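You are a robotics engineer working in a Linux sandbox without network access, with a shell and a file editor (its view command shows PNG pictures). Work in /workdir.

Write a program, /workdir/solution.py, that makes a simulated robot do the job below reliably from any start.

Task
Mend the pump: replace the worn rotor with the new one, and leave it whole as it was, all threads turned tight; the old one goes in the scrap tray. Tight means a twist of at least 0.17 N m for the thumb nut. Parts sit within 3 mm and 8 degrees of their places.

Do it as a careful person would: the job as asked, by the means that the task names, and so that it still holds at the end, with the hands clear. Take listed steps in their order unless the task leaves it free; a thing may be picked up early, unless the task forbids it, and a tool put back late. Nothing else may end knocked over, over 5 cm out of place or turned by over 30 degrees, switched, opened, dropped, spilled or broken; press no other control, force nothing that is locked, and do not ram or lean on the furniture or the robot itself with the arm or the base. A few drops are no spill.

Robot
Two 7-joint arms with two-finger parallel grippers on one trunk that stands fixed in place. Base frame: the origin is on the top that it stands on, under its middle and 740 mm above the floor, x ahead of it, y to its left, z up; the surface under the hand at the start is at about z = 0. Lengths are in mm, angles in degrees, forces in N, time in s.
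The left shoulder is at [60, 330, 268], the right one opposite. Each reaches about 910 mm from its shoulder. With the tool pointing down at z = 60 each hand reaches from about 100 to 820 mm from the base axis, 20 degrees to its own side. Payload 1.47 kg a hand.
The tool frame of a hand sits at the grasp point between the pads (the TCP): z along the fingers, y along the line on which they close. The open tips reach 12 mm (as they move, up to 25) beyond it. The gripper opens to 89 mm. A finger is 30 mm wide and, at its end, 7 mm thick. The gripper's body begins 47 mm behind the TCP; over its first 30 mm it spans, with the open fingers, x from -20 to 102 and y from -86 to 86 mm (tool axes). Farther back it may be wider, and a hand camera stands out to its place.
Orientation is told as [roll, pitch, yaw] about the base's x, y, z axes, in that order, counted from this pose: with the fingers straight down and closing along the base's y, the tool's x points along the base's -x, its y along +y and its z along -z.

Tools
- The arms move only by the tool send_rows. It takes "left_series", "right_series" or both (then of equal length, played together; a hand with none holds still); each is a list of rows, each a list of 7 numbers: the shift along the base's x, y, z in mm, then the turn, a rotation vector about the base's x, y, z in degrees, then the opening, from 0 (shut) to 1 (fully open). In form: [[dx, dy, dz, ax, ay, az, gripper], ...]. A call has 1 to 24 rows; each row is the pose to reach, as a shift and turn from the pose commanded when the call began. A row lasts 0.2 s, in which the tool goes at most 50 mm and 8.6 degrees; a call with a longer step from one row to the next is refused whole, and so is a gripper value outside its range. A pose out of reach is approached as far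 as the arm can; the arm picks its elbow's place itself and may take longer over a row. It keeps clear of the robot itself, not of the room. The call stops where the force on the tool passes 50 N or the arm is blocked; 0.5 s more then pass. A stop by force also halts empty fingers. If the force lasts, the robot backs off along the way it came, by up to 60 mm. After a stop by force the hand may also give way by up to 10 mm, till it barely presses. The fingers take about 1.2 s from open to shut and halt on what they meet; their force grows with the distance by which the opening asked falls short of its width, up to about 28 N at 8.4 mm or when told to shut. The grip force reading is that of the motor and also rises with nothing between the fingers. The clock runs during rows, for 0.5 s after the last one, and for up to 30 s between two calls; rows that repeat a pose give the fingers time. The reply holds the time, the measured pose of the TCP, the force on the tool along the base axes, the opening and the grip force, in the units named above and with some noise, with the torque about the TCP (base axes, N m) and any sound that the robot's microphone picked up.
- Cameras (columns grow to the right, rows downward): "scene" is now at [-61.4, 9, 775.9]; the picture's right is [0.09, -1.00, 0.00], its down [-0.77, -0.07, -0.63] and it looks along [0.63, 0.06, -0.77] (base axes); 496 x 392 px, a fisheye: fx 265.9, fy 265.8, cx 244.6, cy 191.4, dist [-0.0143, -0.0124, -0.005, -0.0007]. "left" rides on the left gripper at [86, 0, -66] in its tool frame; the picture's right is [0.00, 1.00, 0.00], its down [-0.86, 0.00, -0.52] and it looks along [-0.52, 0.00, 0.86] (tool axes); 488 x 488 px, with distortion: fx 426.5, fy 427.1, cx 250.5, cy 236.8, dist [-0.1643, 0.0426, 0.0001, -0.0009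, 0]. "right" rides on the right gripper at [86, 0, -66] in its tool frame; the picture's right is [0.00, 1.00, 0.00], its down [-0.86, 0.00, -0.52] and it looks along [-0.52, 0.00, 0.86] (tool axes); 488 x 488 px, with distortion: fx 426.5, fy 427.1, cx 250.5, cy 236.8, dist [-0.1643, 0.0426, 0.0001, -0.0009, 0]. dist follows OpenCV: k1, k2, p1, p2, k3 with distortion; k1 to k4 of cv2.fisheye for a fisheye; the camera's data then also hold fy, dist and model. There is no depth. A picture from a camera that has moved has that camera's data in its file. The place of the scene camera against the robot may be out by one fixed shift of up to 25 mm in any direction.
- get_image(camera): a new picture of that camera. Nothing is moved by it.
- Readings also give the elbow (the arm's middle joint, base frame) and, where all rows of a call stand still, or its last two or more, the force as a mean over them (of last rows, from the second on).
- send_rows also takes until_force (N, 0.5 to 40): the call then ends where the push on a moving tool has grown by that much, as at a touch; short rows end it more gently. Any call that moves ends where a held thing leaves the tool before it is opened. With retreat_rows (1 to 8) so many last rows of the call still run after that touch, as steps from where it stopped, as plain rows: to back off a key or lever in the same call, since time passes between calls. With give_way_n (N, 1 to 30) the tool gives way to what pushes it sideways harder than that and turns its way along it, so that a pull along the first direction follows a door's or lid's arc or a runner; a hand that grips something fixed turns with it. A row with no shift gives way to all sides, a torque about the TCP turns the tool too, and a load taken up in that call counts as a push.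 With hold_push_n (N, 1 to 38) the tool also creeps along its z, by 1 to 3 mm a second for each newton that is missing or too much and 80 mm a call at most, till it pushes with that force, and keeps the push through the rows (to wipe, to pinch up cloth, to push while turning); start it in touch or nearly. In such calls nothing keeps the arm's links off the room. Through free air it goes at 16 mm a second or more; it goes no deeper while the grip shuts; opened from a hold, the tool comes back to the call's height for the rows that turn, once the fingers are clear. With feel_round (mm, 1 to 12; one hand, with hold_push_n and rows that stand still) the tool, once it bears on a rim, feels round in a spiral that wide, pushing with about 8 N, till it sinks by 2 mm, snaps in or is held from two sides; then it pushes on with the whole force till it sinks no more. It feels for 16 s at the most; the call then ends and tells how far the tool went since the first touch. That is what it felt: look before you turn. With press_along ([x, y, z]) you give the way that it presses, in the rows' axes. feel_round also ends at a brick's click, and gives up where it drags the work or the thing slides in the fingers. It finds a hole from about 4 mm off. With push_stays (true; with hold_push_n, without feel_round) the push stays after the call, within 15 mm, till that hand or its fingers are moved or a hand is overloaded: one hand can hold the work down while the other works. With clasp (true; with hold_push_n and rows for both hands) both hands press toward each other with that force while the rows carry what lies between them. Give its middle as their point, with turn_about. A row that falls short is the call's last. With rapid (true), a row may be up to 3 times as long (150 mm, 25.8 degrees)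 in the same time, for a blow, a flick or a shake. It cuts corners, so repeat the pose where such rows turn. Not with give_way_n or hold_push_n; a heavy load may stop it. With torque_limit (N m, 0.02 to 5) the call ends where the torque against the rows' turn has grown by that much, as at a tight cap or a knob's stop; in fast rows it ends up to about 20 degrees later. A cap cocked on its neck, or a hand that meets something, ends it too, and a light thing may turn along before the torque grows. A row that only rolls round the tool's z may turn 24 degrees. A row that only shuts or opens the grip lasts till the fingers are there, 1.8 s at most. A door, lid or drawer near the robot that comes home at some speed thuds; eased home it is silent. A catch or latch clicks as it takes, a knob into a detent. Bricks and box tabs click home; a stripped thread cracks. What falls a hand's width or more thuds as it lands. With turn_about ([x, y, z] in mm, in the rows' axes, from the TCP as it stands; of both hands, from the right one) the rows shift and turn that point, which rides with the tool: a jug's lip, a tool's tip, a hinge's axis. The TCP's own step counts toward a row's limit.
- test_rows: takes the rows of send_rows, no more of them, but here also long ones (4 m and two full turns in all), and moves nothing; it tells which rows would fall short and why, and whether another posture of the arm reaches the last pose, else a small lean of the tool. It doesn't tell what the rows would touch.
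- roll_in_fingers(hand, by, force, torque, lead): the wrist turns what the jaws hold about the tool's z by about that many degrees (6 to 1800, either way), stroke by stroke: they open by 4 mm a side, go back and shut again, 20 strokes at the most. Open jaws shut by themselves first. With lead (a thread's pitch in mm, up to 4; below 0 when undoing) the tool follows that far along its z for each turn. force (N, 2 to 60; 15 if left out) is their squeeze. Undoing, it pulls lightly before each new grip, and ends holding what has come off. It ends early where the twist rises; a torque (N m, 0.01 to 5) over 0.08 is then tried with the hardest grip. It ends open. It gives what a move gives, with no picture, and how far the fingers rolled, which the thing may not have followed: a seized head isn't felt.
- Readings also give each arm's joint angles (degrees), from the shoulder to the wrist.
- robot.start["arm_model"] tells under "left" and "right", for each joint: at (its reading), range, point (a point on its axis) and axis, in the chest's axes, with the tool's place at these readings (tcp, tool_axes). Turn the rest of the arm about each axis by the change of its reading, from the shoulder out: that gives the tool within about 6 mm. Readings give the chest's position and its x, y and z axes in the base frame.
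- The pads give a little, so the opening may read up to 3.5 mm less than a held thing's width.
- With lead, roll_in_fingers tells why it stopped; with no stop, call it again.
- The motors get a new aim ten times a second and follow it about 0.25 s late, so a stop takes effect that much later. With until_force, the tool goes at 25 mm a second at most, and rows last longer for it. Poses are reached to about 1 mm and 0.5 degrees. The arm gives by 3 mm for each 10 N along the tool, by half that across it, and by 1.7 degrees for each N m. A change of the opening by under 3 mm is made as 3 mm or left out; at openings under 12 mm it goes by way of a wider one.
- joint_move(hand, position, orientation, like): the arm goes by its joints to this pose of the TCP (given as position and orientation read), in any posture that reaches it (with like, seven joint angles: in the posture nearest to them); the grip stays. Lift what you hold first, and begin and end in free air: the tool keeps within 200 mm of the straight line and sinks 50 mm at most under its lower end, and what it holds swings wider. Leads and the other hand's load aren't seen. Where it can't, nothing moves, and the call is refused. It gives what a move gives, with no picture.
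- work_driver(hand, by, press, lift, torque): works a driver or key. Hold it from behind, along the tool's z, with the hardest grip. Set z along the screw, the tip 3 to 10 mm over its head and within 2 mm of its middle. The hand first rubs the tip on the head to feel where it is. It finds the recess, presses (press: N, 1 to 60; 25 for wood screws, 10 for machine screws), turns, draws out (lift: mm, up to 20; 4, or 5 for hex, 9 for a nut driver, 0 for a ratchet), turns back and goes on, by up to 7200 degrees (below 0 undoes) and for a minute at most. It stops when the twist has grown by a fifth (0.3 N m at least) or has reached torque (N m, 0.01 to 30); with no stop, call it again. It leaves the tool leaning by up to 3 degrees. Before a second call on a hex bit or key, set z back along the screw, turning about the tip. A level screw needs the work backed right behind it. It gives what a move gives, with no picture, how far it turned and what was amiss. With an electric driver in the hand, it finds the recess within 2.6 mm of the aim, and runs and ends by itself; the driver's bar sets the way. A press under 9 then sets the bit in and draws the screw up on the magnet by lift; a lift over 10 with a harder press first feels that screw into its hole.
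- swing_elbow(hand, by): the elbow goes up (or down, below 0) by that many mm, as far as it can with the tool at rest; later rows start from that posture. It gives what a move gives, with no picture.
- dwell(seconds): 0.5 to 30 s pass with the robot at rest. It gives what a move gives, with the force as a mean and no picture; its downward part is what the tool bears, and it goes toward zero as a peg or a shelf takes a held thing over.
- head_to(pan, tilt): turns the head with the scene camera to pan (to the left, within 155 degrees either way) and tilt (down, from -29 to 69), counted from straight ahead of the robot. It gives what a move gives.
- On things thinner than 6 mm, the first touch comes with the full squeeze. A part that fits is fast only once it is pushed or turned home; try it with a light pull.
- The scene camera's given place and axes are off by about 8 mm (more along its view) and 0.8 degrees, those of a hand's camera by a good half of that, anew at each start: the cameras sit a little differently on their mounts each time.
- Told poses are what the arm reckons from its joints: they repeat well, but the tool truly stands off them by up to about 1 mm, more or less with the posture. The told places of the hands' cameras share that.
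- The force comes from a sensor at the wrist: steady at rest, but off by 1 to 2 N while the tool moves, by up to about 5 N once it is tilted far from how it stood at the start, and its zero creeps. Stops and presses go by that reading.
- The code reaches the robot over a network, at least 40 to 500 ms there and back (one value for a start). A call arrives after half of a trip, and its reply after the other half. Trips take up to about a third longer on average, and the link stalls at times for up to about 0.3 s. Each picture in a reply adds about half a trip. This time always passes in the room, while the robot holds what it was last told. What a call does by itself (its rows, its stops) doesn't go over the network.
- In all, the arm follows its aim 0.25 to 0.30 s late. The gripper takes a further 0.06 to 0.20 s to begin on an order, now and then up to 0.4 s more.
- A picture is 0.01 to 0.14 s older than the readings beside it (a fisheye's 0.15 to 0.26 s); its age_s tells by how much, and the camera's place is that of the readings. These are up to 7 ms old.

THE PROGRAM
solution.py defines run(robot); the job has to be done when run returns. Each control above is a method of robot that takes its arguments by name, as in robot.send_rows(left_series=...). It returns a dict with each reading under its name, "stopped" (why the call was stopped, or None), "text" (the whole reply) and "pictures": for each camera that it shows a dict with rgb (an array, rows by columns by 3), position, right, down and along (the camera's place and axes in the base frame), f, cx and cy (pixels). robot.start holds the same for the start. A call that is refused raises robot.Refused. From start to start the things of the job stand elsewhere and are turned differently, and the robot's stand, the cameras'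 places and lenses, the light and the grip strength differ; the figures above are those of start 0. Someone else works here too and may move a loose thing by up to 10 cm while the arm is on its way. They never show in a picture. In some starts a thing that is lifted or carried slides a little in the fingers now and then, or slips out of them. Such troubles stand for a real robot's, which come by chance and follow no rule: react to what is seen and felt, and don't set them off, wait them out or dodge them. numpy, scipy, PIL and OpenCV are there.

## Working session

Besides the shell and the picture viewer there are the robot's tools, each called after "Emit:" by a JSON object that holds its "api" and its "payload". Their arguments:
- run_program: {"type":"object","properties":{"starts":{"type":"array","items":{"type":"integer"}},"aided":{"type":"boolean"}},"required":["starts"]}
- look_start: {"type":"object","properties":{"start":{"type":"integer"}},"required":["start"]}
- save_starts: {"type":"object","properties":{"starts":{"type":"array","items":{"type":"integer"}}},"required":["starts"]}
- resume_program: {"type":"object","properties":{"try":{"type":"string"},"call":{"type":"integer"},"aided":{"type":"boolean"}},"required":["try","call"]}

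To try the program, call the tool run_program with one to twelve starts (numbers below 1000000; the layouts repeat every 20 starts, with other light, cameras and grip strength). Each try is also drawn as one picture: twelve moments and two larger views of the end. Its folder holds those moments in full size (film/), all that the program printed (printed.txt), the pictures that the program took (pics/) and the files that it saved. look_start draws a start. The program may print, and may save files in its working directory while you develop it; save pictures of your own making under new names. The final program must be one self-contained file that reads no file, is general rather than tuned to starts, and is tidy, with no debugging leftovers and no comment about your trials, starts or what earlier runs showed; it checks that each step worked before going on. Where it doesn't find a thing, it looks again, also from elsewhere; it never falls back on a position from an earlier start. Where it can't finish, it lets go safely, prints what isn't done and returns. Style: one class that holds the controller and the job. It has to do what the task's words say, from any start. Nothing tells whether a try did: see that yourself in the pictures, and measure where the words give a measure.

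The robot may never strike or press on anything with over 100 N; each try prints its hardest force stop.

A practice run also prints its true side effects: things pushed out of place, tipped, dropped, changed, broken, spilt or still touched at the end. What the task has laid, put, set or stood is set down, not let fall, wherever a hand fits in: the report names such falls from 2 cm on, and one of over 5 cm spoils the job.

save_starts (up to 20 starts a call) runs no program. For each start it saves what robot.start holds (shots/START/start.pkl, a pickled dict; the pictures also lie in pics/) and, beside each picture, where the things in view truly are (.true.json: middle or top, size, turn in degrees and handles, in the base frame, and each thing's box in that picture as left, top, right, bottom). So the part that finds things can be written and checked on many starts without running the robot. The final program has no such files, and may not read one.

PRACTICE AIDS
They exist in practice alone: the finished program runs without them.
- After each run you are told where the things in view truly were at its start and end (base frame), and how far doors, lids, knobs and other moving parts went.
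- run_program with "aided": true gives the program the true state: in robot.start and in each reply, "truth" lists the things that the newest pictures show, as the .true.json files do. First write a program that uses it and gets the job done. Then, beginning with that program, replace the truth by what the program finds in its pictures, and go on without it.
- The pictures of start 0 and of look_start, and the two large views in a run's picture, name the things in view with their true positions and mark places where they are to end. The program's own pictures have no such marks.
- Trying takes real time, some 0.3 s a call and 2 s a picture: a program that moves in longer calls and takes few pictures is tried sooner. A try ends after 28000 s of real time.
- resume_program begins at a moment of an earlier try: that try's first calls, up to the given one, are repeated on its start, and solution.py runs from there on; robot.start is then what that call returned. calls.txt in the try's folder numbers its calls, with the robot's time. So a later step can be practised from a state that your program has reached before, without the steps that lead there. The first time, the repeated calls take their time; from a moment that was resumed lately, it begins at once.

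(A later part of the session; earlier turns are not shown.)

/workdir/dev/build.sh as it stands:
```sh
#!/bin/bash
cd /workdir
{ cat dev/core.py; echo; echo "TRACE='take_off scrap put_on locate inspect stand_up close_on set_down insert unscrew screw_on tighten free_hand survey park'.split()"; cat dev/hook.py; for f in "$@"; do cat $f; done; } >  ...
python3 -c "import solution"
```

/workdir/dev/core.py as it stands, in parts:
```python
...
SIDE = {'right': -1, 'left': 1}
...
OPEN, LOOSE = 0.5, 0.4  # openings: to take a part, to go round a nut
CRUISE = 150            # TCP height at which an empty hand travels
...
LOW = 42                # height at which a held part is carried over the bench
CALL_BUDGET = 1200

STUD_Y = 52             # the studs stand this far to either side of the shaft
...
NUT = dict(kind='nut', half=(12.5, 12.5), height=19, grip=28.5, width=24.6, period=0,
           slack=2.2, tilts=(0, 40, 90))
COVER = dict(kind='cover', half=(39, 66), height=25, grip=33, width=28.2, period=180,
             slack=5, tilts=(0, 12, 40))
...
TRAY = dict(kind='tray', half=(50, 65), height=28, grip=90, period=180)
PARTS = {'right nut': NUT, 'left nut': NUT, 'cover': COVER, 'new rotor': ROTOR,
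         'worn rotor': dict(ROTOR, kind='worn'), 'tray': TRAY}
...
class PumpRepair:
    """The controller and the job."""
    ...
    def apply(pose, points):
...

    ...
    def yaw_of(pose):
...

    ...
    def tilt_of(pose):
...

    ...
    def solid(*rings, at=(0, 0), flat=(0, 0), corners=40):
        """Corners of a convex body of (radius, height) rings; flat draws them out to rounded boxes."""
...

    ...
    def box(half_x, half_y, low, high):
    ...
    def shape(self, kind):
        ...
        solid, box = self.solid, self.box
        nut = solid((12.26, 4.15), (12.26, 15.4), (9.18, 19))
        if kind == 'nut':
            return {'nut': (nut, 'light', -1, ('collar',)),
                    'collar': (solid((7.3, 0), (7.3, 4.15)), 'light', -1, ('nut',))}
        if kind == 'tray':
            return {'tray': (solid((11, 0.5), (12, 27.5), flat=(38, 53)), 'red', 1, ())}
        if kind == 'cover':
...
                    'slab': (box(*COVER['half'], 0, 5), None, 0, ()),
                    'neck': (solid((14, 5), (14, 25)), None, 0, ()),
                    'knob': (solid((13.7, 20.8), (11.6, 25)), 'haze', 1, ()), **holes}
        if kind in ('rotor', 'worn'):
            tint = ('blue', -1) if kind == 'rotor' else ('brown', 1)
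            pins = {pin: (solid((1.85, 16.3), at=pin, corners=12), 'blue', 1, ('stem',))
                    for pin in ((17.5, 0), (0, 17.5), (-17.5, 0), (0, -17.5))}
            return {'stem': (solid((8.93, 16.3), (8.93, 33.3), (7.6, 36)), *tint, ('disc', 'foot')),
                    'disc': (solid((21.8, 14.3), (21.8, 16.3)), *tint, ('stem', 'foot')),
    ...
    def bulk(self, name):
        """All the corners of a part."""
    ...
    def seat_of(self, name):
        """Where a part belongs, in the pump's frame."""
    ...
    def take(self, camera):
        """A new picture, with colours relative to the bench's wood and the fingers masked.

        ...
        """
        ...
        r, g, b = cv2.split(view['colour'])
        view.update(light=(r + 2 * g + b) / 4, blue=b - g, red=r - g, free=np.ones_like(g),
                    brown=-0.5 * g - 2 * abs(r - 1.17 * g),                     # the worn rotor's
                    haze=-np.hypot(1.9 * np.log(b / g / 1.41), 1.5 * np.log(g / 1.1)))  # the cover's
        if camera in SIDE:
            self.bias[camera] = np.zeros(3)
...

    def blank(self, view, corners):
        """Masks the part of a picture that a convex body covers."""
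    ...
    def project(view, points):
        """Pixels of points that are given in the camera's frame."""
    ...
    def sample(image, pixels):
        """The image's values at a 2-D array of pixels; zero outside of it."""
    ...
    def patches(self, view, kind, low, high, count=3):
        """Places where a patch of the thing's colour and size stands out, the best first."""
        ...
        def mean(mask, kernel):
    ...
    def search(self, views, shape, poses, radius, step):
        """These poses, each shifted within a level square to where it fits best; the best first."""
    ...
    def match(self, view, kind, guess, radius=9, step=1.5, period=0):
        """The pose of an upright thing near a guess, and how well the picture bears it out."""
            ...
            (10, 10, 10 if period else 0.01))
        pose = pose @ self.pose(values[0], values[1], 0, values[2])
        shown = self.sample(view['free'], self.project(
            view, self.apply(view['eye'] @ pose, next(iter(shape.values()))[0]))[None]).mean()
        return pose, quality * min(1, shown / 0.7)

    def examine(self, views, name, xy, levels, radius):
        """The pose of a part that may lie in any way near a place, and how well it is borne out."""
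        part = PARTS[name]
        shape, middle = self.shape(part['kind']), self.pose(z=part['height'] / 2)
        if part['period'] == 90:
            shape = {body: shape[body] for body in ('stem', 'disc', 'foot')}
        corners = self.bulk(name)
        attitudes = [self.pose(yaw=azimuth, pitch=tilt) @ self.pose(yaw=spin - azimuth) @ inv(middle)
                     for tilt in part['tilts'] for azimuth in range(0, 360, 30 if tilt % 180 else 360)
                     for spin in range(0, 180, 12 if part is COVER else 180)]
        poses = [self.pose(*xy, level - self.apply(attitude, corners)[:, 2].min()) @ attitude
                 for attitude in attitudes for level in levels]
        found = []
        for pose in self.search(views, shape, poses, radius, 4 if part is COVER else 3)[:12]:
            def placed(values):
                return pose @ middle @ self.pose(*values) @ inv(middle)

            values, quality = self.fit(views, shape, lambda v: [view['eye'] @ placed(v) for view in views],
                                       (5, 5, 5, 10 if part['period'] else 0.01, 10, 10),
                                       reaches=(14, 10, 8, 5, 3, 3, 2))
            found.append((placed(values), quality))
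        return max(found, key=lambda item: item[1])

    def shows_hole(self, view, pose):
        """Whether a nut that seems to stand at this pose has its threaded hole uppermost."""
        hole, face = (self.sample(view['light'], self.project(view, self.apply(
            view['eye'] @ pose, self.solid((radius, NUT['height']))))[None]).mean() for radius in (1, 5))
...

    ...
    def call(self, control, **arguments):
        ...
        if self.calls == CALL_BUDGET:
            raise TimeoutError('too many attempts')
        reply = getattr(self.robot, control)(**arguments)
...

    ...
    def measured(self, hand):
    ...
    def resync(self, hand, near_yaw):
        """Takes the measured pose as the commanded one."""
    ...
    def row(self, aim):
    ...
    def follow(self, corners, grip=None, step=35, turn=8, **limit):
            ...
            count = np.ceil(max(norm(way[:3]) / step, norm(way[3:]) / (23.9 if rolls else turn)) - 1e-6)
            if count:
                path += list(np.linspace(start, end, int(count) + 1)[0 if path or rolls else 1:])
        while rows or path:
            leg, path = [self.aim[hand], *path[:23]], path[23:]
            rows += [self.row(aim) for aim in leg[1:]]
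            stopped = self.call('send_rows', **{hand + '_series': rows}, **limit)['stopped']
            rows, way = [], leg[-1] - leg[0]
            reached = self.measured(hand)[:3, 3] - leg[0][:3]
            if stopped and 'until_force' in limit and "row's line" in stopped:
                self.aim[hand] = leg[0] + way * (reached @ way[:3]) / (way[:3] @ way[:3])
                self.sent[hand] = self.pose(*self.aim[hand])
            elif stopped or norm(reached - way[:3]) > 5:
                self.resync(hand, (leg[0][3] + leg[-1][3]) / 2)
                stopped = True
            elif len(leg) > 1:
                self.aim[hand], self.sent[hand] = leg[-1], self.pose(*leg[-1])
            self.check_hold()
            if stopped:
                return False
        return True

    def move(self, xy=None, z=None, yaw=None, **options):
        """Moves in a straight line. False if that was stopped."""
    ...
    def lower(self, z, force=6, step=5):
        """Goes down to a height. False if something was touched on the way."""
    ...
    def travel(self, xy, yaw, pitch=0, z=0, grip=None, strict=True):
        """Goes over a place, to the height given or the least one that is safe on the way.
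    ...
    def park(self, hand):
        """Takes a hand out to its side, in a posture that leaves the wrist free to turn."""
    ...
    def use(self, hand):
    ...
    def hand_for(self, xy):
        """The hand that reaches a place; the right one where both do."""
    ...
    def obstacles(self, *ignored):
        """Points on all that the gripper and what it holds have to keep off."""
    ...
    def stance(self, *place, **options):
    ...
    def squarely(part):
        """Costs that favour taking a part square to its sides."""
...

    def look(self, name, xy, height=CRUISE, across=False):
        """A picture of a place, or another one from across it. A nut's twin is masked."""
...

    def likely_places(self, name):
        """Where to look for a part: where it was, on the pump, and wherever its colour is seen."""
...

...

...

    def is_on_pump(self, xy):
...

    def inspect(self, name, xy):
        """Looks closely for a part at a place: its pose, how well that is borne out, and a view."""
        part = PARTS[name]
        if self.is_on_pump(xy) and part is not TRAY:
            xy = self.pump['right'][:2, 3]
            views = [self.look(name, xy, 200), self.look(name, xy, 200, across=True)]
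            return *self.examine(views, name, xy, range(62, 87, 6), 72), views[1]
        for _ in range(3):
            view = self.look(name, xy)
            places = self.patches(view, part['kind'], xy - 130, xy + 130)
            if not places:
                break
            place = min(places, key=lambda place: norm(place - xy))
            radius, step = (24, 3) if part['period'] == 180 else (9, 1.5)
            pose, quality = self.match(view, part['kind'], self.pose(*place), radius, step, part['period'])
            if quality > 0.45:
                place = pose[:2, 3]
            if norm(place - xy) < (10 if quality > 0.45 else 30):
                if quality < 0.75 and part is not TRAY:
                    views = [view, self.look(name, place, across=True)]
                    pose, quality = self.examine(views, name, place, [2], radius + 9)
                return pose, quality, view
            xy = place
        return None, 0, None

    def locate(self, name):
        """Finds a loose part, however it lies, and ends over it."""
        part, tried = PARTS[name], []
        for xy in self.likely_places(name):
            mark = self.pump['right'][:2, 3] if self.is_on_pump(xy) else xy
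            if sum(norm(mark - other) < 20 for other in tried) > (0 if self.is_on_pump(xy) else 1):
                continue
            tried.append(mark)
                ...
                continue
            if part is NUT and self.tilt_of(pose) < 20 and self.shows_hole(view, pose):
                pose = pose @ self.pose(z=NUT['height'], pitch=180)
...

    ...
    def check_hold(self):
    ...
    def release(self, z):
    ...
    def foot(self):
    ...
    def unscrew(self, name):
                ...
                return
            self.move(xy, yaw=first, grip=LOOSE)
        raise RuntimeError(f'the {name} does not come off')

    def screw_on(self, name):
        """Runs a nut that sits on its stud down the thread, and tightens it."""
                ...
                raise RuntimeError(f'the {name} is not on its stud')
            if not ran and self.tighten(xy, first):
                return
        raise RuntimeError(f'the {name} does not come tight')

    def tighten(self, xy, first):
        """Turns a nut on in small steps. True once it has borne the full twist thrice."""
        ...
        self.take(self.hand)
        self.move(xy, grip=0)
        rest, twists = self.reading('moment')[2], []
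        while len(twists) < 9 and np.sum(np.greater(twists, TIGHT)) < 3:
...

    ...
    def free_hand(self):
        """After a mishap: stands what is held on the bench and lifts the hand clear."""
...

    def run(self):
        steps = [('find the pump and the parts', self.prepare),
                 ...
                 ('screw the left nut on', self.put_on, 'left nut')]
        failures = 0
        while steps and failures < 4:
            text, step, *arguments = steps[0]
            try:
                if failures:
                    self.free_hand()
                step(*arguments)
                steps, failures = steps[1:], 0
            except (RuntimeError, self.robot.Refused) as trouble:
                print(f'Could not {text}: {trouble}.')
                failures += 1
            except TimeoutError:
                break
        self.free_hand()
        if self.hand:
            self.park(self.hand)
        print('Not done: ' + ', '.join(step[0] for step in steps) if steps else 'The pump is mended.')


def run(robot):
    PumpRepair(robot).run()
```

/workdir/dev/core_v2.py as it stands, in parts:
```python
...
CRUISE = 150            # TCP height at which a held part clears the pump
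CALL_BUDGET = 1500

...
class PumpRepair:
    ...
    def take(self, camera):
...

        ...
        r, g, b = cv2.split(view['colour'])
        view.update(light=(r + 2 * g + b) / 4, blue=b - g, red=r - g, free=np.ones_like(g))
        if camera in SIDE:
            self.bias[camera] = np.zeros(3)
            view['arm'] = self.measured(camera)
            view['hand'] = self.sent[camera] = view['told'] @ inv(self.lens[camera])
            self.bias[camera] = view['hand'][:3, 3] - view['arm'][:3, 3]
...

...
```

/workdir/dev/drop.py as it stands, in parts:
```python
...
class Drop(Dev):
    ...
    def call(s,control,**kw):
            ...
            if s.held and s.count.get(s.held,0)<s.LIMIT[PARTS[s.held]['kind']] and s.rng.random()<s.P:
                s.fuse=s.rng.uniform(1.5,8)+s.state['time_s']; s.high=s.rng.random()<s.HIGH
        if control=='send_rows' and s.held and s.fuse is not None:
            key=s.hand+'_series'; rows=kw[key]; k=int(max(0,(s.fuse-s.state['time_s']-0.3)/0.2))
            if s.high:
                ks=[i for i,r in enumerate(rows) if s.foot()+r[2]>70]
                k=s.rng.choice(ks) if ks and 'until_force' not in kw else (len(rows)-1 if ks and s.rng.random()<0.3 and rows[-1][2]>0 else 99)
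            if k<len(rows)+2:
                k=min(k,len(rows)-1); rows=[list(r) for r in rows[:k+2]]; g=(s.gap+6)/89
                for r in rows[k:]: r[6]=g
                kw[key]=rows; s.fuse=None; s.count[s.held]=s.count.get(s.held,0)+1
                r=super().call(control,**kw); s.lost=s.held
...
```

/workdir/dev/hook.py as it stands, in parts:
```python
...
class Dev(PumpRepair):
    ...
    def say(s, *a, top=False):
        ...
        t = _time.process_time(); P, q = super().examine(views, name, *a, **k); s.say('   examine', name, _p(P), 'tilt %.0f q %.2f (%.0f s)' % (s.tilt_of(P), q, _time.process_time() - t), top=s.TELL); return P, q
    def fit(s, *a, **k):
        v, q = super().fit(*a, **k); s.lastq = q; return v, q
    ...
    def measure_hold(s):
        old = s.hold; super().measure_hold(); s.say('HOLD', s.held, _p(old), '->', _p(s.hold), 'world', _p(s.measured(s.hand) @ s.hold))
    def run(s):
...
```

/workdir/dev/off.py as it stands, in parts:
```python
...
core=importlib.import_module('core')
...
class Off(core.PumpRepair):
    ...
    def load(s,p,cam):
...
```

```bash
cd /workdir; cp dev/core.py dev/core_v3b.py; python3 - <<'EOF'
s=open('dev/core.py').read()
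def rep(a,b):
    global s
    assert s.count(a)==1,(a,s.count(a))
    s=s.replace(a,b)
def between(a,b,new):
    global s
    i=s.index(a); j=s.index(b,i); s=s[:i]+new+s[j:]
between("        view.update(light=","        if camera in SIDE:","""        view.update(light=(r + 2 * g + b) / 4, blue=b - g, red=r - g, free=np.ones_like(g))
        view['brown'] = -2 * abs(np.log(r / g / 1.22)) - 0.4 * g    # likeness to the worn rotor
        view['haze'] = ((b - r) / g                                 # likeness to the clear cover
                        - np.hypot(1.33 * np.log(b / g / 1.41), 1.05 * np.log(g / 1.1)))
""")
rep("""            return {'plate': (box(38.6, 65.8, 5, 5), 'haze', 1, ('neck',)),
                    'slab': (box(*COVER['half'], 0, 5), None, 0, ()),
""","""            return {'plate': (box(38.6, 65.8, 0, 5), 'haze', 1, ('neck',)),
""")
between("        pose = pose @ self.pose(values[0], values[1], 0, values[2])","    def shows_hole(",'''        pose = pose @ self.pose(values[0], values[1], 0, values[2])
        return pose, quality * self.exposure(view, shape, pose)

    def exposure(self, view, shape, pose):
        """1 where most of a shape lies in the picture's free part, less where it does not."""
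        corners = self.apply(view['eye'] @ pose, next(iter(shape.values()))[0])
        return min(1, self.sample(view['free'], self.project(view, corners)[None]).mean() / 0.7)

    def examine(self, views, name, xy, levels, radius):
        """The pose of a part that may lie in any way near a place, and how well it is borne out."""
        part, corners = PARTS[name], self.bulk(name)
        shape = {body: rest for body, rest in self.shape(part['kind']).items() if 'pin' not in body}
        middle, found = self.pose(z=part['height'] / 2), []
        for tilt in part['tilts']:
            attitudes = [self.pose(yaw=way, pitch=tilt) @ self.pose(yaw=spin - way) @ inv(middle)
                         for way in range(0, 360, 30 if tilt % 180 else 360)
                         for spin in range(0, 180, 12 if part is COVER else 180)]
            poses = [self.pose(*xy, level - self.apply(attitude, corners)[:, 2].min()) @ attitude
                     for attitude in attitudes for level in levels]
            for pose in self.search(views, shape, poses, radius, 4 if part is COVER else 3)[:6]:
                def placed(values):
                    return pose @ middle @ self.pose(*values) @ inv(middle)

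                values, quality = self.fit(
                    views, shape, lambda v: [view['eye'] @ placed(v) for view in views],
                    (5, 5, 5, 10 if part is COVER else 0.01, 10, 10), reaches=(14, 10, 8, 5, 3, 3, 2))
                shown = np.mean([self.exposure(view, shape, placed(values)) for view in views])
                found.append((placed(values), quality * shown))
        return max(found, key=lambda item: item[1])

''')
rep("""            pins = {pin: (solid((1.85, 16.3), at=pin, corners=12), 'blue', 1, ('stem',))
                    for pin in ((17.5, 0), (0, 17.5), (-17.5, 0), (0, -17.5))}
""","""            pins = {f'pin at {at}': (solid((1.85, 16.3), at=at, corners=12), 'blue', 1, ('stem',))
                    for at in ((17.5, 0), (0, 17.5), (-17.5, 0), (0, -17.5))}
""")
between("            if count:\n","            self.check_hold()\n",'''            if count:
                path += list(np.linspace(start, end, int(count) + 1))
        while rows or path:
            leg, path = [self.aim[hand], *path[:23]], path[23:]
            rows += [self.row(aim) for aim in leg[1:]]
            reply = self.call('send_rows', **{hand + '_series': rows}, **limit)
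            stopped, rows, way = reply['stopped'], [], leg[-1] - leg[0]
            miss = inv(self.pose(*leg[-1])) @ self.measured(hand)
            if stopped and 'until_force' in limit and "row's line" in stopped:
                reached = self.measured(hand)[:3, 3] - leg[0][:3]
                self.aim[hand] = leg[0] + way * (reached @ way[:3]) / (way[:3] @ way[:3])
                self.sent[hand] = self.pose(*self.aim[hand])
            elif stopped or norm(miss[:3, 3]) > 5 or norm(miss[:3, :3] - np.eye(3)) > 0.08:
                self.resync(hand, (leg[0][3] + leg[-1][3]) / 2)
                stopped = True
            elif len(leg) > 1:
                self.aim[hand], self.sent[hand] = leg[-1], self.pose(*leg[-1])
                if 'out of reach' in reply['text']:
                    self.sent[hand] = self.measured(hand)
''')
between("    def look(self","    def likely_places(",'''    def look(self, name, xy, height=CRUISE, anew=False):
        """A picture of a place, or one more from another side. A nut's twin is masked in it."""
        part, square = PARTS[name], self.yaw_of(self.where.get(name, np.eye(4)))
        self.use(self.hand_for(xy))
        costs = self.squarely(part)
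        if anew:
            square = self.aim[self.hand][3] + SIDE[self.hand] * 120
            costs = {turn: abs(turn) / 4 for turn in range(-45, 46, 15)}
        z = part['grip'] if height == CRUISE else height - 60
        self.travel(xy, self.stance(xy, z, self.obstacles(name), square, costs), z=height,
                    grip=OPEN if height == CRUISE else 1.0, strict=False)
        view = self.take(self.hand)
        for other, pose in self.where.items():
            if other != name and PARTS[other] is part:
                self.blank(view, self.apply(pose, self.solid((14, 2), (14, 20))))
        return view

''')
between("    def inspect(self","            if part is NUT and self.tilt_of(pose) < 20",'''    def inspect(self, name, xy):
        """Looks closely for a part at a place: its pose, how well that is borne out, and a view."""
        part = PARTS[name]
        if self.is_on_pump(xy) and part is not TRAY:
            views = [self.look(name, xy, 200, anew) for anew in (False, True, True)]
            return *self.examine(views, name, xy, range(62, 87, 6), 72), views[-1]
        for attempt in range(3):
            view = self.look(name, xy)
            places = self.patches(view, part['kind'], xy - 130, xy + 130)
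            place = min(places, key=lambda place: norm(place - xy), default=xy)
            radius, step = (24, 3) if part['period'] == 180 else (9, 1.5)
            pose, quality = self.match(view, part['kind'], self.pose(*place), radius, step, part['period'])
            if quality > 0.45 and norm(pose[:2, 3] - xy) > 10 and attempt < 2:
                xy = pose[:2, 3]
            elif quality > 0.75 or part is TRAY or not places or norm(place - xy) > 2 * radius + 25:
                return pose, quality, view
            else:
                views = [view, *(self.look(name, place, anew=True) for _ in range(2))]
                return *self.examine(views, name, place, [2], 2 * radius), view

    def locate(self, name):
        """Finds a loose part, however it lies, and ends over it."""
        part, tried = PARTS[name], []
        for xy in self.likely_places(name):
            xy = self.pump['right'][:2, 3] if self.is_on_pump(xy) else xy
            if sum(norm(xy - other) < 20 for other in tried) > (not self.is_on_pump(xy)):
                continue
            tried.append(xy)
            pose, quality, view = self.inspect(name, xy)
            if quality < (0.45 if part is TRAY else 0.56):
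                continue
''')
rep('''        self.move(xy, yaw=first, grip=LOOSE)
        self.take(self.hand)
        self.move(xy, grip=0)
        rest,''','''        self.move(xy, grip=0)
        rest,''')
rep('''            if not ran and self.tighten(xy, first):
                return
''','''            if not ran:
                self.move(xy, yaw=first, grip=LOOSE)
                self.gap_under(name)
                if self.tighten(xy):
                    return
''')
rep('''    def tighten(self, xy, first):''','''    def gap_under(self, name):
        """How far the camera sees a nut on its stud stand above its seat."""
        view, seat = self.take(self.hand), self.pump[self.hand] @ self.seat_of(name)
        values, _ = self.fit([view], self.shape('nut'), lambda v: [view['eye'] @ seat @ self.pose(*v)],
                             (0.3, 0.3, 5), (0, 0, 2), (12, 8, 5, 3, 2))
        return values[2]

    def tighten(self, xy):''')
between("        failures = 0\n        while steps","def run(robot)",'''        failures = 0
        while steps and failures < 5 and self.calls < CALL_BUDGET:
            text, step, *arguments = steps[0]
            try:
                if failures:
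                    self.free_hand()
                step(*arguments)
                steps, failures = steps[1:], 0
            except (RuntimeError, self.robot.Refused) as trouble:
                print(f'Could not {text}: {trouble}.')
                failures += 1
        self.withdraw()
        print('Not done: ' + ', '.join(step[0] for step in steps) if steps else 'The pump is mended.')


''')
rep('''    def run(self):''','''    def withdraw(self):
        """Lets go of what is held and parks the hand."""
        try:
            self.free_hand()
        except (RuntimeError, self.robot.Refused):
            if self.held:
                self.lower(0)
                self.release(self.foot())
        if self.hand:
            self.park(self.hand)

    def run(self):''')
rep("raise TimeoutError('too many attempts')","raise RuntimeError('there have been too many attempts')")
rep("CALL_BUDGET = 1200","CALL_BUDGET = 1500")
open('dev/core.py','w').write(s)
s=open('dev/hook.py').read()
s=s.replace("""    def fit(s,""","""    def gap_under(s, name):
        g = super().gap_under(name); s.say('GAP', name, '%.2f q %.2f' % (g, s.lastq)); return g
    def fit(s,""")
s=s.replace("HOLD', s.held,","HOLD', s.held,")
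open('dev/hook.py','w').write(s)
EOF
cd dev; cat > t19.py <<'EOF'
"""old vs new cover model in measure_hold and match"""
from off import *
import core_v2
o=Off(); old=core_v2.PumpRepair.shape(o,'cover'); new=o.shape('cover')
for run in sorted(glob.glob('/workdir/runs/014_*')+glob.glob('/workdir/runs/016_*')):
    P=pickle.load(open(run+'/pics.pkl','rb')); out=[]
    for p in P:
        if p['held']!='cover': continue
        v=o.load(p,p['cam']); seen=v['eye']@v['hand']
        def hold(x): return o.pose(*x[:3])@p['hold']@o.pose(yaw=x[3])
        R=[]
        for sh in (old,new):
            R.append(max((o.fit([v],sh,lambda x:[seen@hold(x)],(1,.5,2,8),(0,0,-d,t),(5,3,3,2)) for d in (0,2.5) for t in (0,-4,4,-8,8)),key=lambda i:i[1]))
        out.append('%s q %.2f %.2f'%(R[1][0]-R[0][0],R[0][1],R[1][1]))
    print(run[-11:],' | '.join(out))
EOF
python3 t19.py; python3 t12.py 017_start45:154 017_start45:161 017_start45:168 017_start47:205 017_start47:261 017_start46:99
```

```text
014_start22 
014_start32 [ 0.02  0.02  0.13 -0.06] q 0.71 0.71 | [ 0.28 -0.01  0.02 -0.01] q 0.52 0.75
014_start33 
014_start34 [ 0.09 -0.01  0.06 -0.07] q 0.68 0.78 | [ 0.25  0.02  0.11 -0.03] q 0.47 0.72
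014_start35 [ 0.08 -0.02  0.07 -0.04] q 0.75 0.78 | [ 0.22 -0.    0.06  0.01] q 0.53 0.70
014_start36 [ 0.13 -0.01  0.04 -0.06] q 0.66 0.77 | [ 0.28  0.03  0.05 -0.02] q 0.63 0.58
014_start37 [-0.2   0.04  0.07 -0.22] q 0.70 0.69 | [ 0.25 -0.03  0.05 -0.  ] q 0.62 0.75
014_start38 [ 0.06 -0.05  0.12 -0.23] q 0.68 0.68 | [-0.2  -0.01  0.08 -0.1 ] q 0.69 0.71 | [ 0.08 -0.03 -0.03 -0.11] q 0.56 0.65
014_start39 [-0.3  -0.02  0.13 -0.13] q 0.68 0.73 | [ 0.29 -0.    0.02 -0.02] q 0.57 0.79
014_start40 [ 0.05 -0.08 -0.09 -0.01] q 0.60 0.62 | [ 0.3  -0.02  0.03  0.05] q 0.33 0.71
014_start41 [ 0.17 -0.02  0.06 -0.05] q 0.62 0.80 | [ 0.29  0.    0.02 -0.04] q 0.52 0.66
014_start42 [1.32 0.41 1.3  0.03] q 0.44 0.59 | [-0.02 -0.07 -0.02 -0.  ] q 0.71 0.73 | [ 0.26  0.    0.09 -0.02] q 0.49 0.72
016_start32 
016_start34 [ 0.19 -0.05  0.07 -0.06] q 0.73 0.78 | [ 0.29 -0.01  0.09 -0.06] q 0.43 0.69
016_start35 [ 0.17 -0.01  0.11  0.08] q 0.71 0.77 | [ 0.23 -0.    0.09 -0.  ] q 0.55 0.67
016_start37 [ 0.08 -0.02  0.04 -0.04] q 0.71 0.76 | [ 0.08 -0.02  0.01 -0.05] q 0.72 0.76 | [ 0.25 -0.03  0.07 -0.02] q 0.61 0.71
017_start45:154 worn rotor true [309.  65.  17.] 126 err [-0.62 -0.52 -0.49] tilt 128 q 0.66 t 1.1
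017_start45:161 worn rotor true [309.  65.  17.] 126 err [-0.53 -0.51 -0.42] tilt 128 q 0.65 t 1.1
017_start45:168 worn rotor true [309.  65.  17.] 126 err [-0.79 -0.64 -0.8 ] tilt 128 q 0.66 t 1.0Traceback (most recent call last):
  File "/workdir/dev/t12.py", line 20, in <module>
    else: pose,q=o.examine(views,name,c[:2]+[5,-4],(2,),18)
                 ~~~~~~~~~^^^^^^^^^^^^^^^^^^^^^^^^^^^^^^^^^
  File "/workdir/dev/core.py", line 392, in examine
    shape = {body: rest for body, rest in self.shape(part['kind']).items() if 'pin' not in body}
                                                                              ^^^^^^^^^^^^^^^^^
TypeError: argument of type 'int' is not iterable
```

```bash
cd /workdir; python3 - <<'EOF'
s=open('dev/core.py').read()
def rep(a,b):
    global s
    assert s.count(a)==1,(a,s.count(a))
    s=s.replace(a,b)
rep("""            holes = {y: (solid((2.75, 5), at=(0, y)), 'haze', -1, ('neck',)) for y in (-STUD_Y, STUD_Y)}
""","""            holes = {f'hole at {y}': (solid((2.75, 5), at=(0, y)), 'haze', -1, ('neck',))
                     for y in (-STUD_Y, STUD_Y)}
""")
open('dev/core.py','w').write(s)
s=open('dev/drop.py').read()
i=s.index("        if control=='send_rows' and s.held and s.fuse"); j=s.index("                k=min(k,len(rows)-1)")
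s=s[:i]+'''        if control=='send_rows' and s.held and s.fuse is not None:
            key=s.hand+'_series'; rows=kw[key]; k=99; pump=s.pump['right'][:2,3]
            for i,r in enumerate(rows):
                z=s.foot()+r[2]; over=s.is_on_pump(s.aim[s.hand][:2]+r[:2]); seat=s.seat_of(s.held)[2,3]
                if (z>seat+22 if over else z>25) and (over or not s.high):
                    s.fuse-=0.2
                    if s.fuse<0: k=i; break
            if k<99:
'''+s[j:]
s=s.replace("s.fuse=s.rng.uniform(1.5,8)+s.state['time_s']; s.high=s.rng.random()<s.HIGH","s.high=s.rng.random()<s.HIGH; s.fuse=s.rng.uniform(0,1.3 if s.high else 3.5)")
s=s.replace("P=0.5;","P=0.6;")
open('dev/drop.py','w').write(s)
EOF
cd dev; python3 t12.py 017_start47:205 017_start47:261 017_start46:99; cd ..; bash dev/build.sh dev/drop.py
```

```text
017_start47:205 cover true [357. -67.  29.] 15 err [-0.11 -0.51  0.46] tilt 15 q 0.87 t 2.1
017_start47:261 right nut true [388. -49.  13.] 90 err [ 0.72 -0.38 -0.66] tilt 89 q 0.91 t 0.3
017_start46:99 left nut true [292.   6.  92.] 90 err [-0.57  0.94 -0.23] tilt 90 q 0.97 t 1.5
```

Emit:
{"api": "run_program", "payload": {"starts": [43,44,45,46,48,49,50,51], "aided": true}}

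```text
start 43: the program ran to its end; ended at 420 s after 143 calls; force stops 0; side effects: none; picture: runs/018_start43/film.png
truly, at the start (base frame, mm): new rotor middle [431.0, -259.0, 18.0], turned -118.0 degrees; pump cover middle [360.0, 0.0, 87.0], turned -90.0 degrees; thumb nut middle [360.0, 52.0, 89.0], turned -90.0 degrees; thumb nut middle [360.0, -52.0, 89.0], turned -90.0 degrees; worn rotor middle [360.0, 0.0, 74.0], turned -90.0 degrees; scrap tray top [340.0, 250.0, 4.0], turned -90.0 degrees; scrap tray middle [340.0, 250.0, 14.0], turned -90.0 degrees; leaflet middle [635.0, 112.0, 133.0], turned -95.0 degrees
truly, at the end (base frame, mm): new rotor middle [431.0, -259.0, 18.0], turned -118.0 degrees; pump cover middle [360.0, 0.0, 87.0], turned -90.0 degrees; thumb nut middle [338.0, 48.0, 92.0], turned -77.0 degrees; thumb nut middle [357.0, -162.0, 10.0], turned 128.0 degrees; worn rotor middle [360.0, 0.0, 74.0], turned -90.0 degrees; scrap tray top [340.0, 250.0, 4.0], turned -90.0 degrees; scrap tray middle [340.0, 250.0, 14.0], turned -90.0 degrees
  82  252.7 DROP left nut [-29 51 131]
Could not take the left nut off: the left nut is not in the fingers.
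  91  266.0 FOUND left nut at [0 51 93] tilt 0 in 6 calls 
 116  362.7 DROP left nut [-58 53 131]
Could not take the left nut off: the left nut is not in the fingers.
 129  380.5 FOUND left nut at [-22 47 92] tilt 90 in 10 calls 
Could not take the left nut off: the right hand does not get there.
 135  393.6 FOUND left nut at [-22 47 92] tilt 90 in 6 calls 
Could not take the left nut off: the right hand does not get there.
 141  406.9 FOUND left nut at [-22 47 92] tilt 90 in 6 calls 
Could not take the left nut off: the right hand does not get there.
Not done: take the left nut off, take the cover off, put the worn rotor in the tray, put the new rotor in, put the cover on, screw the right nut on, screw the left nut on
 143  420.2 END wall 536

start 44: the program ran to its end; ended at 806 s after 312 calls; force stops 0; side effects: none; picture: runs/018_start44/film.png
truly, at the start (base frame, mm): new rotor middle [250.0, -258.0, 18.0], turned 114.0 degrees; pump cover middle [360.0, -50.0, 87.0], turned -90.0 degrees; thumb nut middle [360.0, 2.0, 89.0], turned -90.0 degrees; thumb nut middle [360.0, -102.0, 89.0], turned -90.0 degrees; worn rotor middle [360.0, -50.0, 74.0], turned -90.0 degrees; scrap tray top [340.0, 200.0, 4.0], turned -90.0 degrees; scrap tray middle [340.0, 200.0, 14.0], turned -90.0 degrees; leaflet middle [689.0, -138.0, 133.0], turned -100.0 degrees
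truly, at the end (base frame, mm): new rotor middle [360.0, -50.0, 74.0], turned 180.0 degrees; pump cover middle [360.0, -50.0, 87.0], turned -90.0 degrees; thumb nut middle [360.0, 2.0, 88.0], turned 98.0 degrees; thumb nut middle [360.0, -102.0, 88.0], turned 72.0 degrees; worn rotor middle [339.0, 201.0, 22.0], turned -86.0 degrees; scrap tray top [340.0, 200.0, 4.0], turned -90.0 degrees; scrap tray middle [340.0, 200.0, 14.0], turned -90.0 degrees
  55  151.5 DROP right nut [-1 -161 66]
Could not take the right nut off: the right nut is not in the fingers.
  60  157.5 FOUND right nut at [-2 -158 10] tilt 0 in 2 calls 
  92  261.1 DROP cover [1 -0 132]
Could not take the cover off: the cover is not in the fingers.
 101  272.9 FOUND cover at [0 -1 87] tilt 0 in 6 calls 
 126  364.9 DROP worn rotor [-4 63 145]
Could not put the worn rotor in the tray: the worn rotor is not in the fingers.
 135  377.0 FOUND worn rotor at [0 -1 74] tilt 0 in 6 calls 
 160  448.9 DROP new rotor [-14 -29 144]
Could not put the new rotor in: the new rotor is not in the fingers.
 169  460.3 FOUND new rotor at [-32 -62 92] tilt 0 in 6 calls 
 216  558.6 DROP right nut [0 -53 129]
Could not screw the right nut on: the right nut is not in the fingers.
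 225  570.5 FOUND right nut at [0 -53 93] tilt 0 in 6 calls 
 269  687.6 DROP left nut [-0 52 131]
Could not screw the left nut on: the left nut is not in the fingers.
 278  700.0 FOUND left nut at [0 51 93] tilt 0 in 6 calls 
The pump is mended.
 312  806.3 END wall 960

start 45: the program ran to its end; ended at 783 s after 312 calls; force stops 0; side effects: none; picture: runs/018_start45/film.png
truly, at the start (base frame, mm): new rotor middle [136.0, -43.0, 18.0], turned 12.0 degrees; pump cover middle [310.0, -50.0, 87.0], turned -90.0 degrees; thumb nut middle [310.0, 2.0, 89.0], turned -90.0 degrees; thumb nut middle [310.0, -102.0, 89.0], turned -90.0 degrees; worn rotor middle [310.0, -50.0, 74.0], turned -90.0 degrees; scrap tray top [290.0, 200.0, 4.0], turned -90.0 degrees; leaflet middle [531.0, 35.0, 133.0], turned -85.0 degrees; scrap tray middle [290.0, 200.0, 14.0], turned -90.0 degrees
truly, at the end (base frame, mm): new rotor middle [310.0, -50.0, 74.0], turned -180.0 degrees; pump cover middle [310.0, -49.0, 87.0], turned -90.0 degrees; thumb nut middle [310.0, 2.0, 88.0], turned 61.0 degrees; thumb nut middle [310.0, -102.0, 88.0], turned 72.0 degrees; worn rotor middle [291.0, 201.0, 22.0], turned -75.0 degrees; scrap tray top [290.0, 200.0, 4.0], turned -90.0 degrees; scrap tray middle [290.0, 200.0, 14.0], turned -90.0 degrees
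  54  146.6 DROP right nut [19 -137 72]
Could not take the right nut off: the right nut is not in the fingers.
  59  154.6 FOUND right nut at [15 -140 10] tilt 0 in 2 calls 
 139  372.6 DROP cover [10 -31 132]
Could not put the cover on: the cover is not in the fingers.
 157  433.2 FOUND cover at [39 -172 24] tilt 18 in 15 calls 
 176  481.4 DROP cover [61 -245 75]
Could not put the cover on: the cover is not in the fingers.
 181  487.1 FOUND cover at [61 -244 13] tilt 0 in 2 calls 
The pump is mended.
 312  782.9 END wall 973

start 46: the program ran to its end; ended at 402 s after 166 calls; force stops 0; side effects: none; picture: runs/018_start46/film.png
truly, at the start (base frame, mm): new rotor middle [450.0, -273.0, 18.0], turned 152.0 degrees; pump cover middle [310.0, -50.0, 87.0], turned -90.0 degrees; thumb nut middle [310.0, 2.0, 89.0], turned -90.0 degrees; thumb nut middle [310.0, -102.0, 89.0], turned -90.0 degrees; worn rotor middle [310.0, -50.0, 74.0], turned -90.0 degrees; scrap tray top [290.0, 200.0, 4.0], turned -90.0 degrees; leaflet middle [605.0, 77.0, 133.0], turned -78.0 degrees; scrap tray middle [290.0, 200.0, 14.0], turned -90.0 degrees
truly, at the end (base frame, mm): new rotor middle [450.0, -273.0, 18.0], turned 152.0 degrees; pump cover middle [310.0, -50.0, 87.0], turned -90.0 degrees; thumb nut middle [201.0, 45.0, 10.0], turned -161.0 degrees; thumb nut middle [190.0, -54.0, 10.0], turned 155.0 degrees; worn rotor middle [310.0, -50.0, 74.0], turned -90.0 degrees; scrap tray top [290.0, 200.0, 4.0], turned -90.0 degrees; scrap tray middle [290.0, 200.0, 14.0], turned -90.0 degrees
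  82  241.4 DROP left nut [-89 71 72]
Could not take the left nut off: the left nut is not in the fingers.
  89  249.1 FOUND left nut at [-73 -41 10] tilt 180 in 4 calls 
  95  264.6 DROP left nut [-76 -41 84]
Could not take the left nut off: the left nut is not in the fingers.
 100  270.6 FOUND left nut at [-75 -45 10] tilt 180 in 2 calls 
 117  310.6 FOUND left nut at [-101 99 10] tilt 180 in 4 calls 
 136  346.3 FOUND left nut at [-119 120 13] tilt 90 in 6 calls 
Could not take the left nut off: the right hand did not get through.
Could not take the cover off: the right hand did not get through.
Could not take the cover off: the right hand did not get through.
Could not take the cover off: the right hand did not get through.
Could not take the cover off: the right hand did not get through.
Could not take the cover off: the right hand did not get through.
Not done: take the cover off, put the worn rotor in the tray, put the new rotor in, put the cover on, screw the right nut on, screw the left nut on
 166  402.1 END wall 502

start 48: the program ran to its end; ended at 723 s after 310 calls; force stops 0; side effects: none; picture: runs/018_start48/film.png
truly, at the start (base frame, mm): new rotor middle [371.0, -171.0, 18.0], turned 62.0 degrees; pump cover middle [310.0, 0.0, 87.0], turned -90.0 degrees; thumb nut middle [310.0, 52.0, 89.0], turned -90.0 degrees; thumb nut middle [310.0, -52.0, 89.0], turned -90.0 degrees; worn rotor middle [310.0, 0.0, 74.0], turned -90.0 degrees; scrap tray top [290.0, 250.0, 4.0], turned -90.0 degrees; scrap tray middle [290.0, 250.0, 14.0], turned -90.0 degrees; leaflet middle [575.0, -89.0, 133.0], turned -102.0 degrees
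truly, at the end (base frame, mm): new rotor middle [310.0, 0.0, 74.0], turned -90.0 degrees; pump cover middle [310.0, 0.0, 87.0], turned -90.0 degrees; thumb nut middle [354.0, 392.0, 10.0], turned 120.0 degrees; thumb nut middle [310.0, -52.0, 88.0], turned 70.0 degrees; worn rotor middle [289.0, 250.0, 22.0], turned -75.0 degrees; scrap tray top [290.0, 250.0, 4.0], turned -90.0 degrees; scrap tray middle [290.0, 250.0, 14.0], turned -90.0 degrees
  81  230.5 DROP left nut [0 53 132]
Could not take the left nut off: the left nut is not in the fingers.
  95  254.5 FOUND left nut at [137 67 10] tilt 180 in 11 calls 
 116  301.1 FOUND left nut at [132 62 13] tilt 90 in 6 calls 
 167  416.4 DROP new rotor [47 -131 145]
Could not put the new rotor in: the new rotor is not in the fingers.
 178  432.4 FOUND new rotor at [65 -100 21] tilt 8 in 8 calls 
 264  631.5 DROP left nut [1 53 131]
Could not screw the left nut on: the left nut is not in the fingers.
 283  666.9 FOUND left nut at [87 202 13] tilt 90 in 16 calls 
Could not screw the left nut on: the left nut did not come to stand where it should.
Could not screw the left nut on: the left nut did not come to stand where it should.
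Could not screw the left nut on: the left nut did not come to stand where it should.
Could not screw the left nut on: the left nut did not come to stand where it should.
Not done: screw the left nut on
 310  723.4 END wall 917

start 49: the program ran to its end; ended at 597 s after 243 calls; force stops 0; side effects: none; picture: runs/018_start49/film.png
truly, at the start (base frame, mm): new rotor middle [202.0, -65.0, 18.0], turned -114.0 degrees; pump cover middle [310.0, -50.0, 87.0], turned -90.0 degrees; thumb nut middle [310.0, 2.0, 89.0], turned -90.0 degrees; thumb nut middle [310.0, -102.0, 89.0], turned -90.0 degrees; worn rotor middle [310.0, -50.0, 74.0], turned -90.0 degrees; scrap tray top [290.0, 200.0, 4.0], turned -90.0 degrees; scrap tray middle [290.0, 200.0, 14.0], turned -90.0 degrees; leaflet middle [657.0, -104.0, 133.0], turned -90.0 degrees
truly, at the end (base frame, mm): new rotor middle [310.0, -50.0, 74.0], turned -89.0 degrees; pump cover middle [310.0, -49.0, 87.0], turned -90.0 degrees; thumb nut middle [310.0, 2.0, 88.0], turned 73.0 degrees; thumb nut middle [310.0, -102.0, 88.0], turned 76.0 degrees; worn rotor middle [291.0, 200.0, 22.0], turned -75.0 degrees; scrap tray top [290.0, 200.0, 4.0], turned -90.0 degrees; scrap tray middle [290.0, 200.0, 14.0], turned -90.0 degrees
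 124  324.4 DROP new rotor [1 1 138]
Could not put the new rotor in: the new rotor is not in the fingers.
 133  334.7 FOUND new rotor at [0 1 74] tilt 0 in 6 calls 
 156  384.8 DROP right nut [2 -51 130]
Could not screw the right nut on: the right nut is not in the fingers.
 165  395.4 FOUND right nut at [0 -51 93] tilt 0 in 6 calls 
The pump is mended.
 243  596.8 END wall 780

start 50: the program ran to its end; ended at 852 s after 349 calls; force stops 0; side effects: none; picture: runs/018_start50/film.png
truly, at the start (base frame, mm): new rotor middle [234.0, -233.0, 18.0], turned -89.0 degrees; pump cover middle [360.0, 0.0, 87.0], turned -90.0 degrees; thumb nut middle [360.0, 52.0, 89.0], turned -90.0 degrees; thumb nut middle [360.0, -52.0, 89.0], turned -90.0 degrees; worn rotor middle [360.0, 0.0, 74.0], turned -90.0 degrees; scrap tray top [340.0, 250.0, 4.0], turned -90.0 degrees; scrap tray middle [340.0, 250.0, 14.0], turned -90.0 degrees; leaflet middle [696.0, -125.0, 133.0], turned -90.0 degrees
truly, at the end (base frame, mm): new rotor middle [360.0, 0.0, 74.0], turned 0.0 degrees; pump cover middle [360.0, 1.0, 87.0], turned -90.0 degrees; thumb nut middle [360.0, 52.0, 88.0], turned 87.0 degrees; thumb nut middle [360.0, -52.0, 88.0], turned -148.0 degrees; worn rotor middle [339.0, 251.0, 22.0], turned -75.0 degrees; scrap tray top [340.0, 250.0, 4.0], turned -90.0 degrees; scrap tray middle [340.0, 250.0, 14.0], turned -90.0 degrees
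  54  153.3 DROP right nut [-1 -105 131]
Could not take the right nut off: the right nut is not in the fingers.
  63  165.0 FOUND right nut at [38 -193 10] tilt 180 in 6 calls 
  81  202.2 FOUND right nut at [65 -196 13] tilt 90 in 6 calls 
 120  321.1 DROP left nut [-121 53 71]
Could not take the left nut off: the left nut is not in the fingers.
 127  328.8 FOUND left nut at [-112 53 10] tilt 0 in 4 calls 
 153  389.6 DROP worn rotor [-20 250 88]
Could not put the worn rotor in the tray: the worn rotor is not in the fingers.
 165  416.0 FOUND worn rotor at [-21 251 22] tilt 0 in 9 calls 
 180  454.2 DROP new rotor [1 -1 141]
Could not put the new rotor in: the new rotor is not in the fingers.
 189  466.2 FOUND new rotor at [0 -0 74] tilt 0 in 6 calls 
 198  497.0 DROP cover [-109 -38 76]
Could not put the cover on: the cover is not in the fingers.
 205  505.2 FOUND cover at [-134 -48 13] tilt 0 in 4 calls 
 224  542.7 DROP right nut [20 -108 131]
Could not screw the right nut on: the right nut is not in the fingers.
 232  557.2 FOUND right nut at [22 -125 10] tilt 0 in 5 calls 
 283  689.2 DROP left nut [-29 52 131]
Could not screw the left nut on: the left nut is not in the fingers.
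 292  701.6 FOUND left nut at [-29 52 89] tilt 0 in 6 calls 
The pump is mended.
 349  851.5 END wall 1038

start 51: the program ran to its end; ended at 929 s after 336 calls; force stops 0; side effects: none; picture: runs/018_start51/film.png
truly, at the start (base frame, mm): new rotor middle [233.0, -246.0, 18.0], turned 113.0 degrees; pump cover middle [310.0, 0.0, 87.0], turned -90.0 degrees; thumb nut middle [310.0, 52.0, 89.0], turned -90.0 degrees; thumb nut middle [310.0, -52.0, 89.0], turned -90.0 degrees; worn rotor middle [310.0, 0.0, 74.0], turned -90.0 degrees; scrap tray top [290.0, 250.0, 4.0], turned -90.0 degrees; leaflet middle [554.0, -85.0, 133.0], turned -74.0 degrees; scrap tray middle [290.0, 250.0, 14.0], turned -90.0 degrees
truly, at the end (base frame, mm): new rotor middle [310.0, 0.0, 74.0], turned 180.0 degrees; pump cover middle [310.0, -1.0, 87.0], turned -90.0 degrees; thumb nut middle [310.0, 52.0, 88.0], turned 70.0 degrees; thumb nut middle [310.0, -52.0, 88.0], turned 153.0 degrees; worn rotor middle [292.0, 250.0, 22.0], turned -74.0 degrees; scrap tray top [290.0, 250.0, 4.0], turned -90.0 degrees; scrap tray middle [290.0, 250.0, 14.0], turned -90.0 degrees
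  54  159.6 DROP right nut [1 -136 71]
Could not take the right nut off: the right nut is not in the fingers.
  62  177.6 FOUND right nut at [-11 -113 10] tilt 180 in 5 calls 
Could not take the right nut off: the right nut is not in the fingers.
  79  218.9 FOUND right nut at [-40 -190 13] tilt 90 in 6 calls 
 128  363.5 DROP cover [75 -205 132]
Could not take the cover off: the cover is not in the fingers.
 135  371.7 FOUND cover at [67 -184 13] tilt 0 in 4 calls 
 151  418.4 DROP worn rotor [-21 251 87]
Could not put the worn rotor in the tray: the worn rotor is not in the fingers.
 163  448.8 FOUND worn rotor at [-17 250 22] tilt 0 in 9 calls 
 186  509.3 DROP cover [13 -28 132]
Could not put the cover on: the cover is not in the fingers.
 211  597.0 FOUND cover at [29 -137 48] tilt 34 in 22 calls 
 244  675.9 DROP right nut [-8 -136 70]
Could not screw the right nut on: the right nut is not in the fingers.
 252  693.2 FOUND right nut at [-12 -166 10] tilt 0 in 5 calls 
The pump is mended.
 336  928.4 END wall 1086
```

```bash
cd /workdir; ls; ls dev; ls runs | tail -30; wc -l dev/core.py
```

```text
__pycache__
dev
pics
runs
shots
solution.py
start0
a.png
b.png
base.py
build.sh
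core.py
core_v1.py
core_v2.py
core_v3a.py
core_v3b.py
dims1.py
dims2.py
drop.py
e1.py
e2.py
e3.py
e4.py
e5.py
hook.py
lg.sh
m_left_0.png
m_left_1.png
m_right_0.png
m_right_1.png
m_scene_0.png
m_scene_1.png
mont.py
moved.py
off.py
parts
show.py
t1.py
t10.py
t11.py
t12.py
t13.py
t14.py
t15.py
t16.py
t17.py
t18.py
t19.py
t2.py
t3.py
t3b.py
t4.py
t5.py
t6.py
t7.py
t8.py
t9.py
vis.py
x1.py
x2.py
x3.py
x4.py
015_start43
015_start44
015_start45
015_start46
015_start47
015_start48
015_start49
015_start50
015_start51
015_start52
015_start53
015_start54
016_start32
016_start34
016_start35
016_start37
017_start43
017_start44
017_start45
017_start46
017_start47
017_start48
018_start43
018_start44
018_start45
018_start46
018_start48
018_start49
018_start50
018_start51
1202 dev/core.py
```

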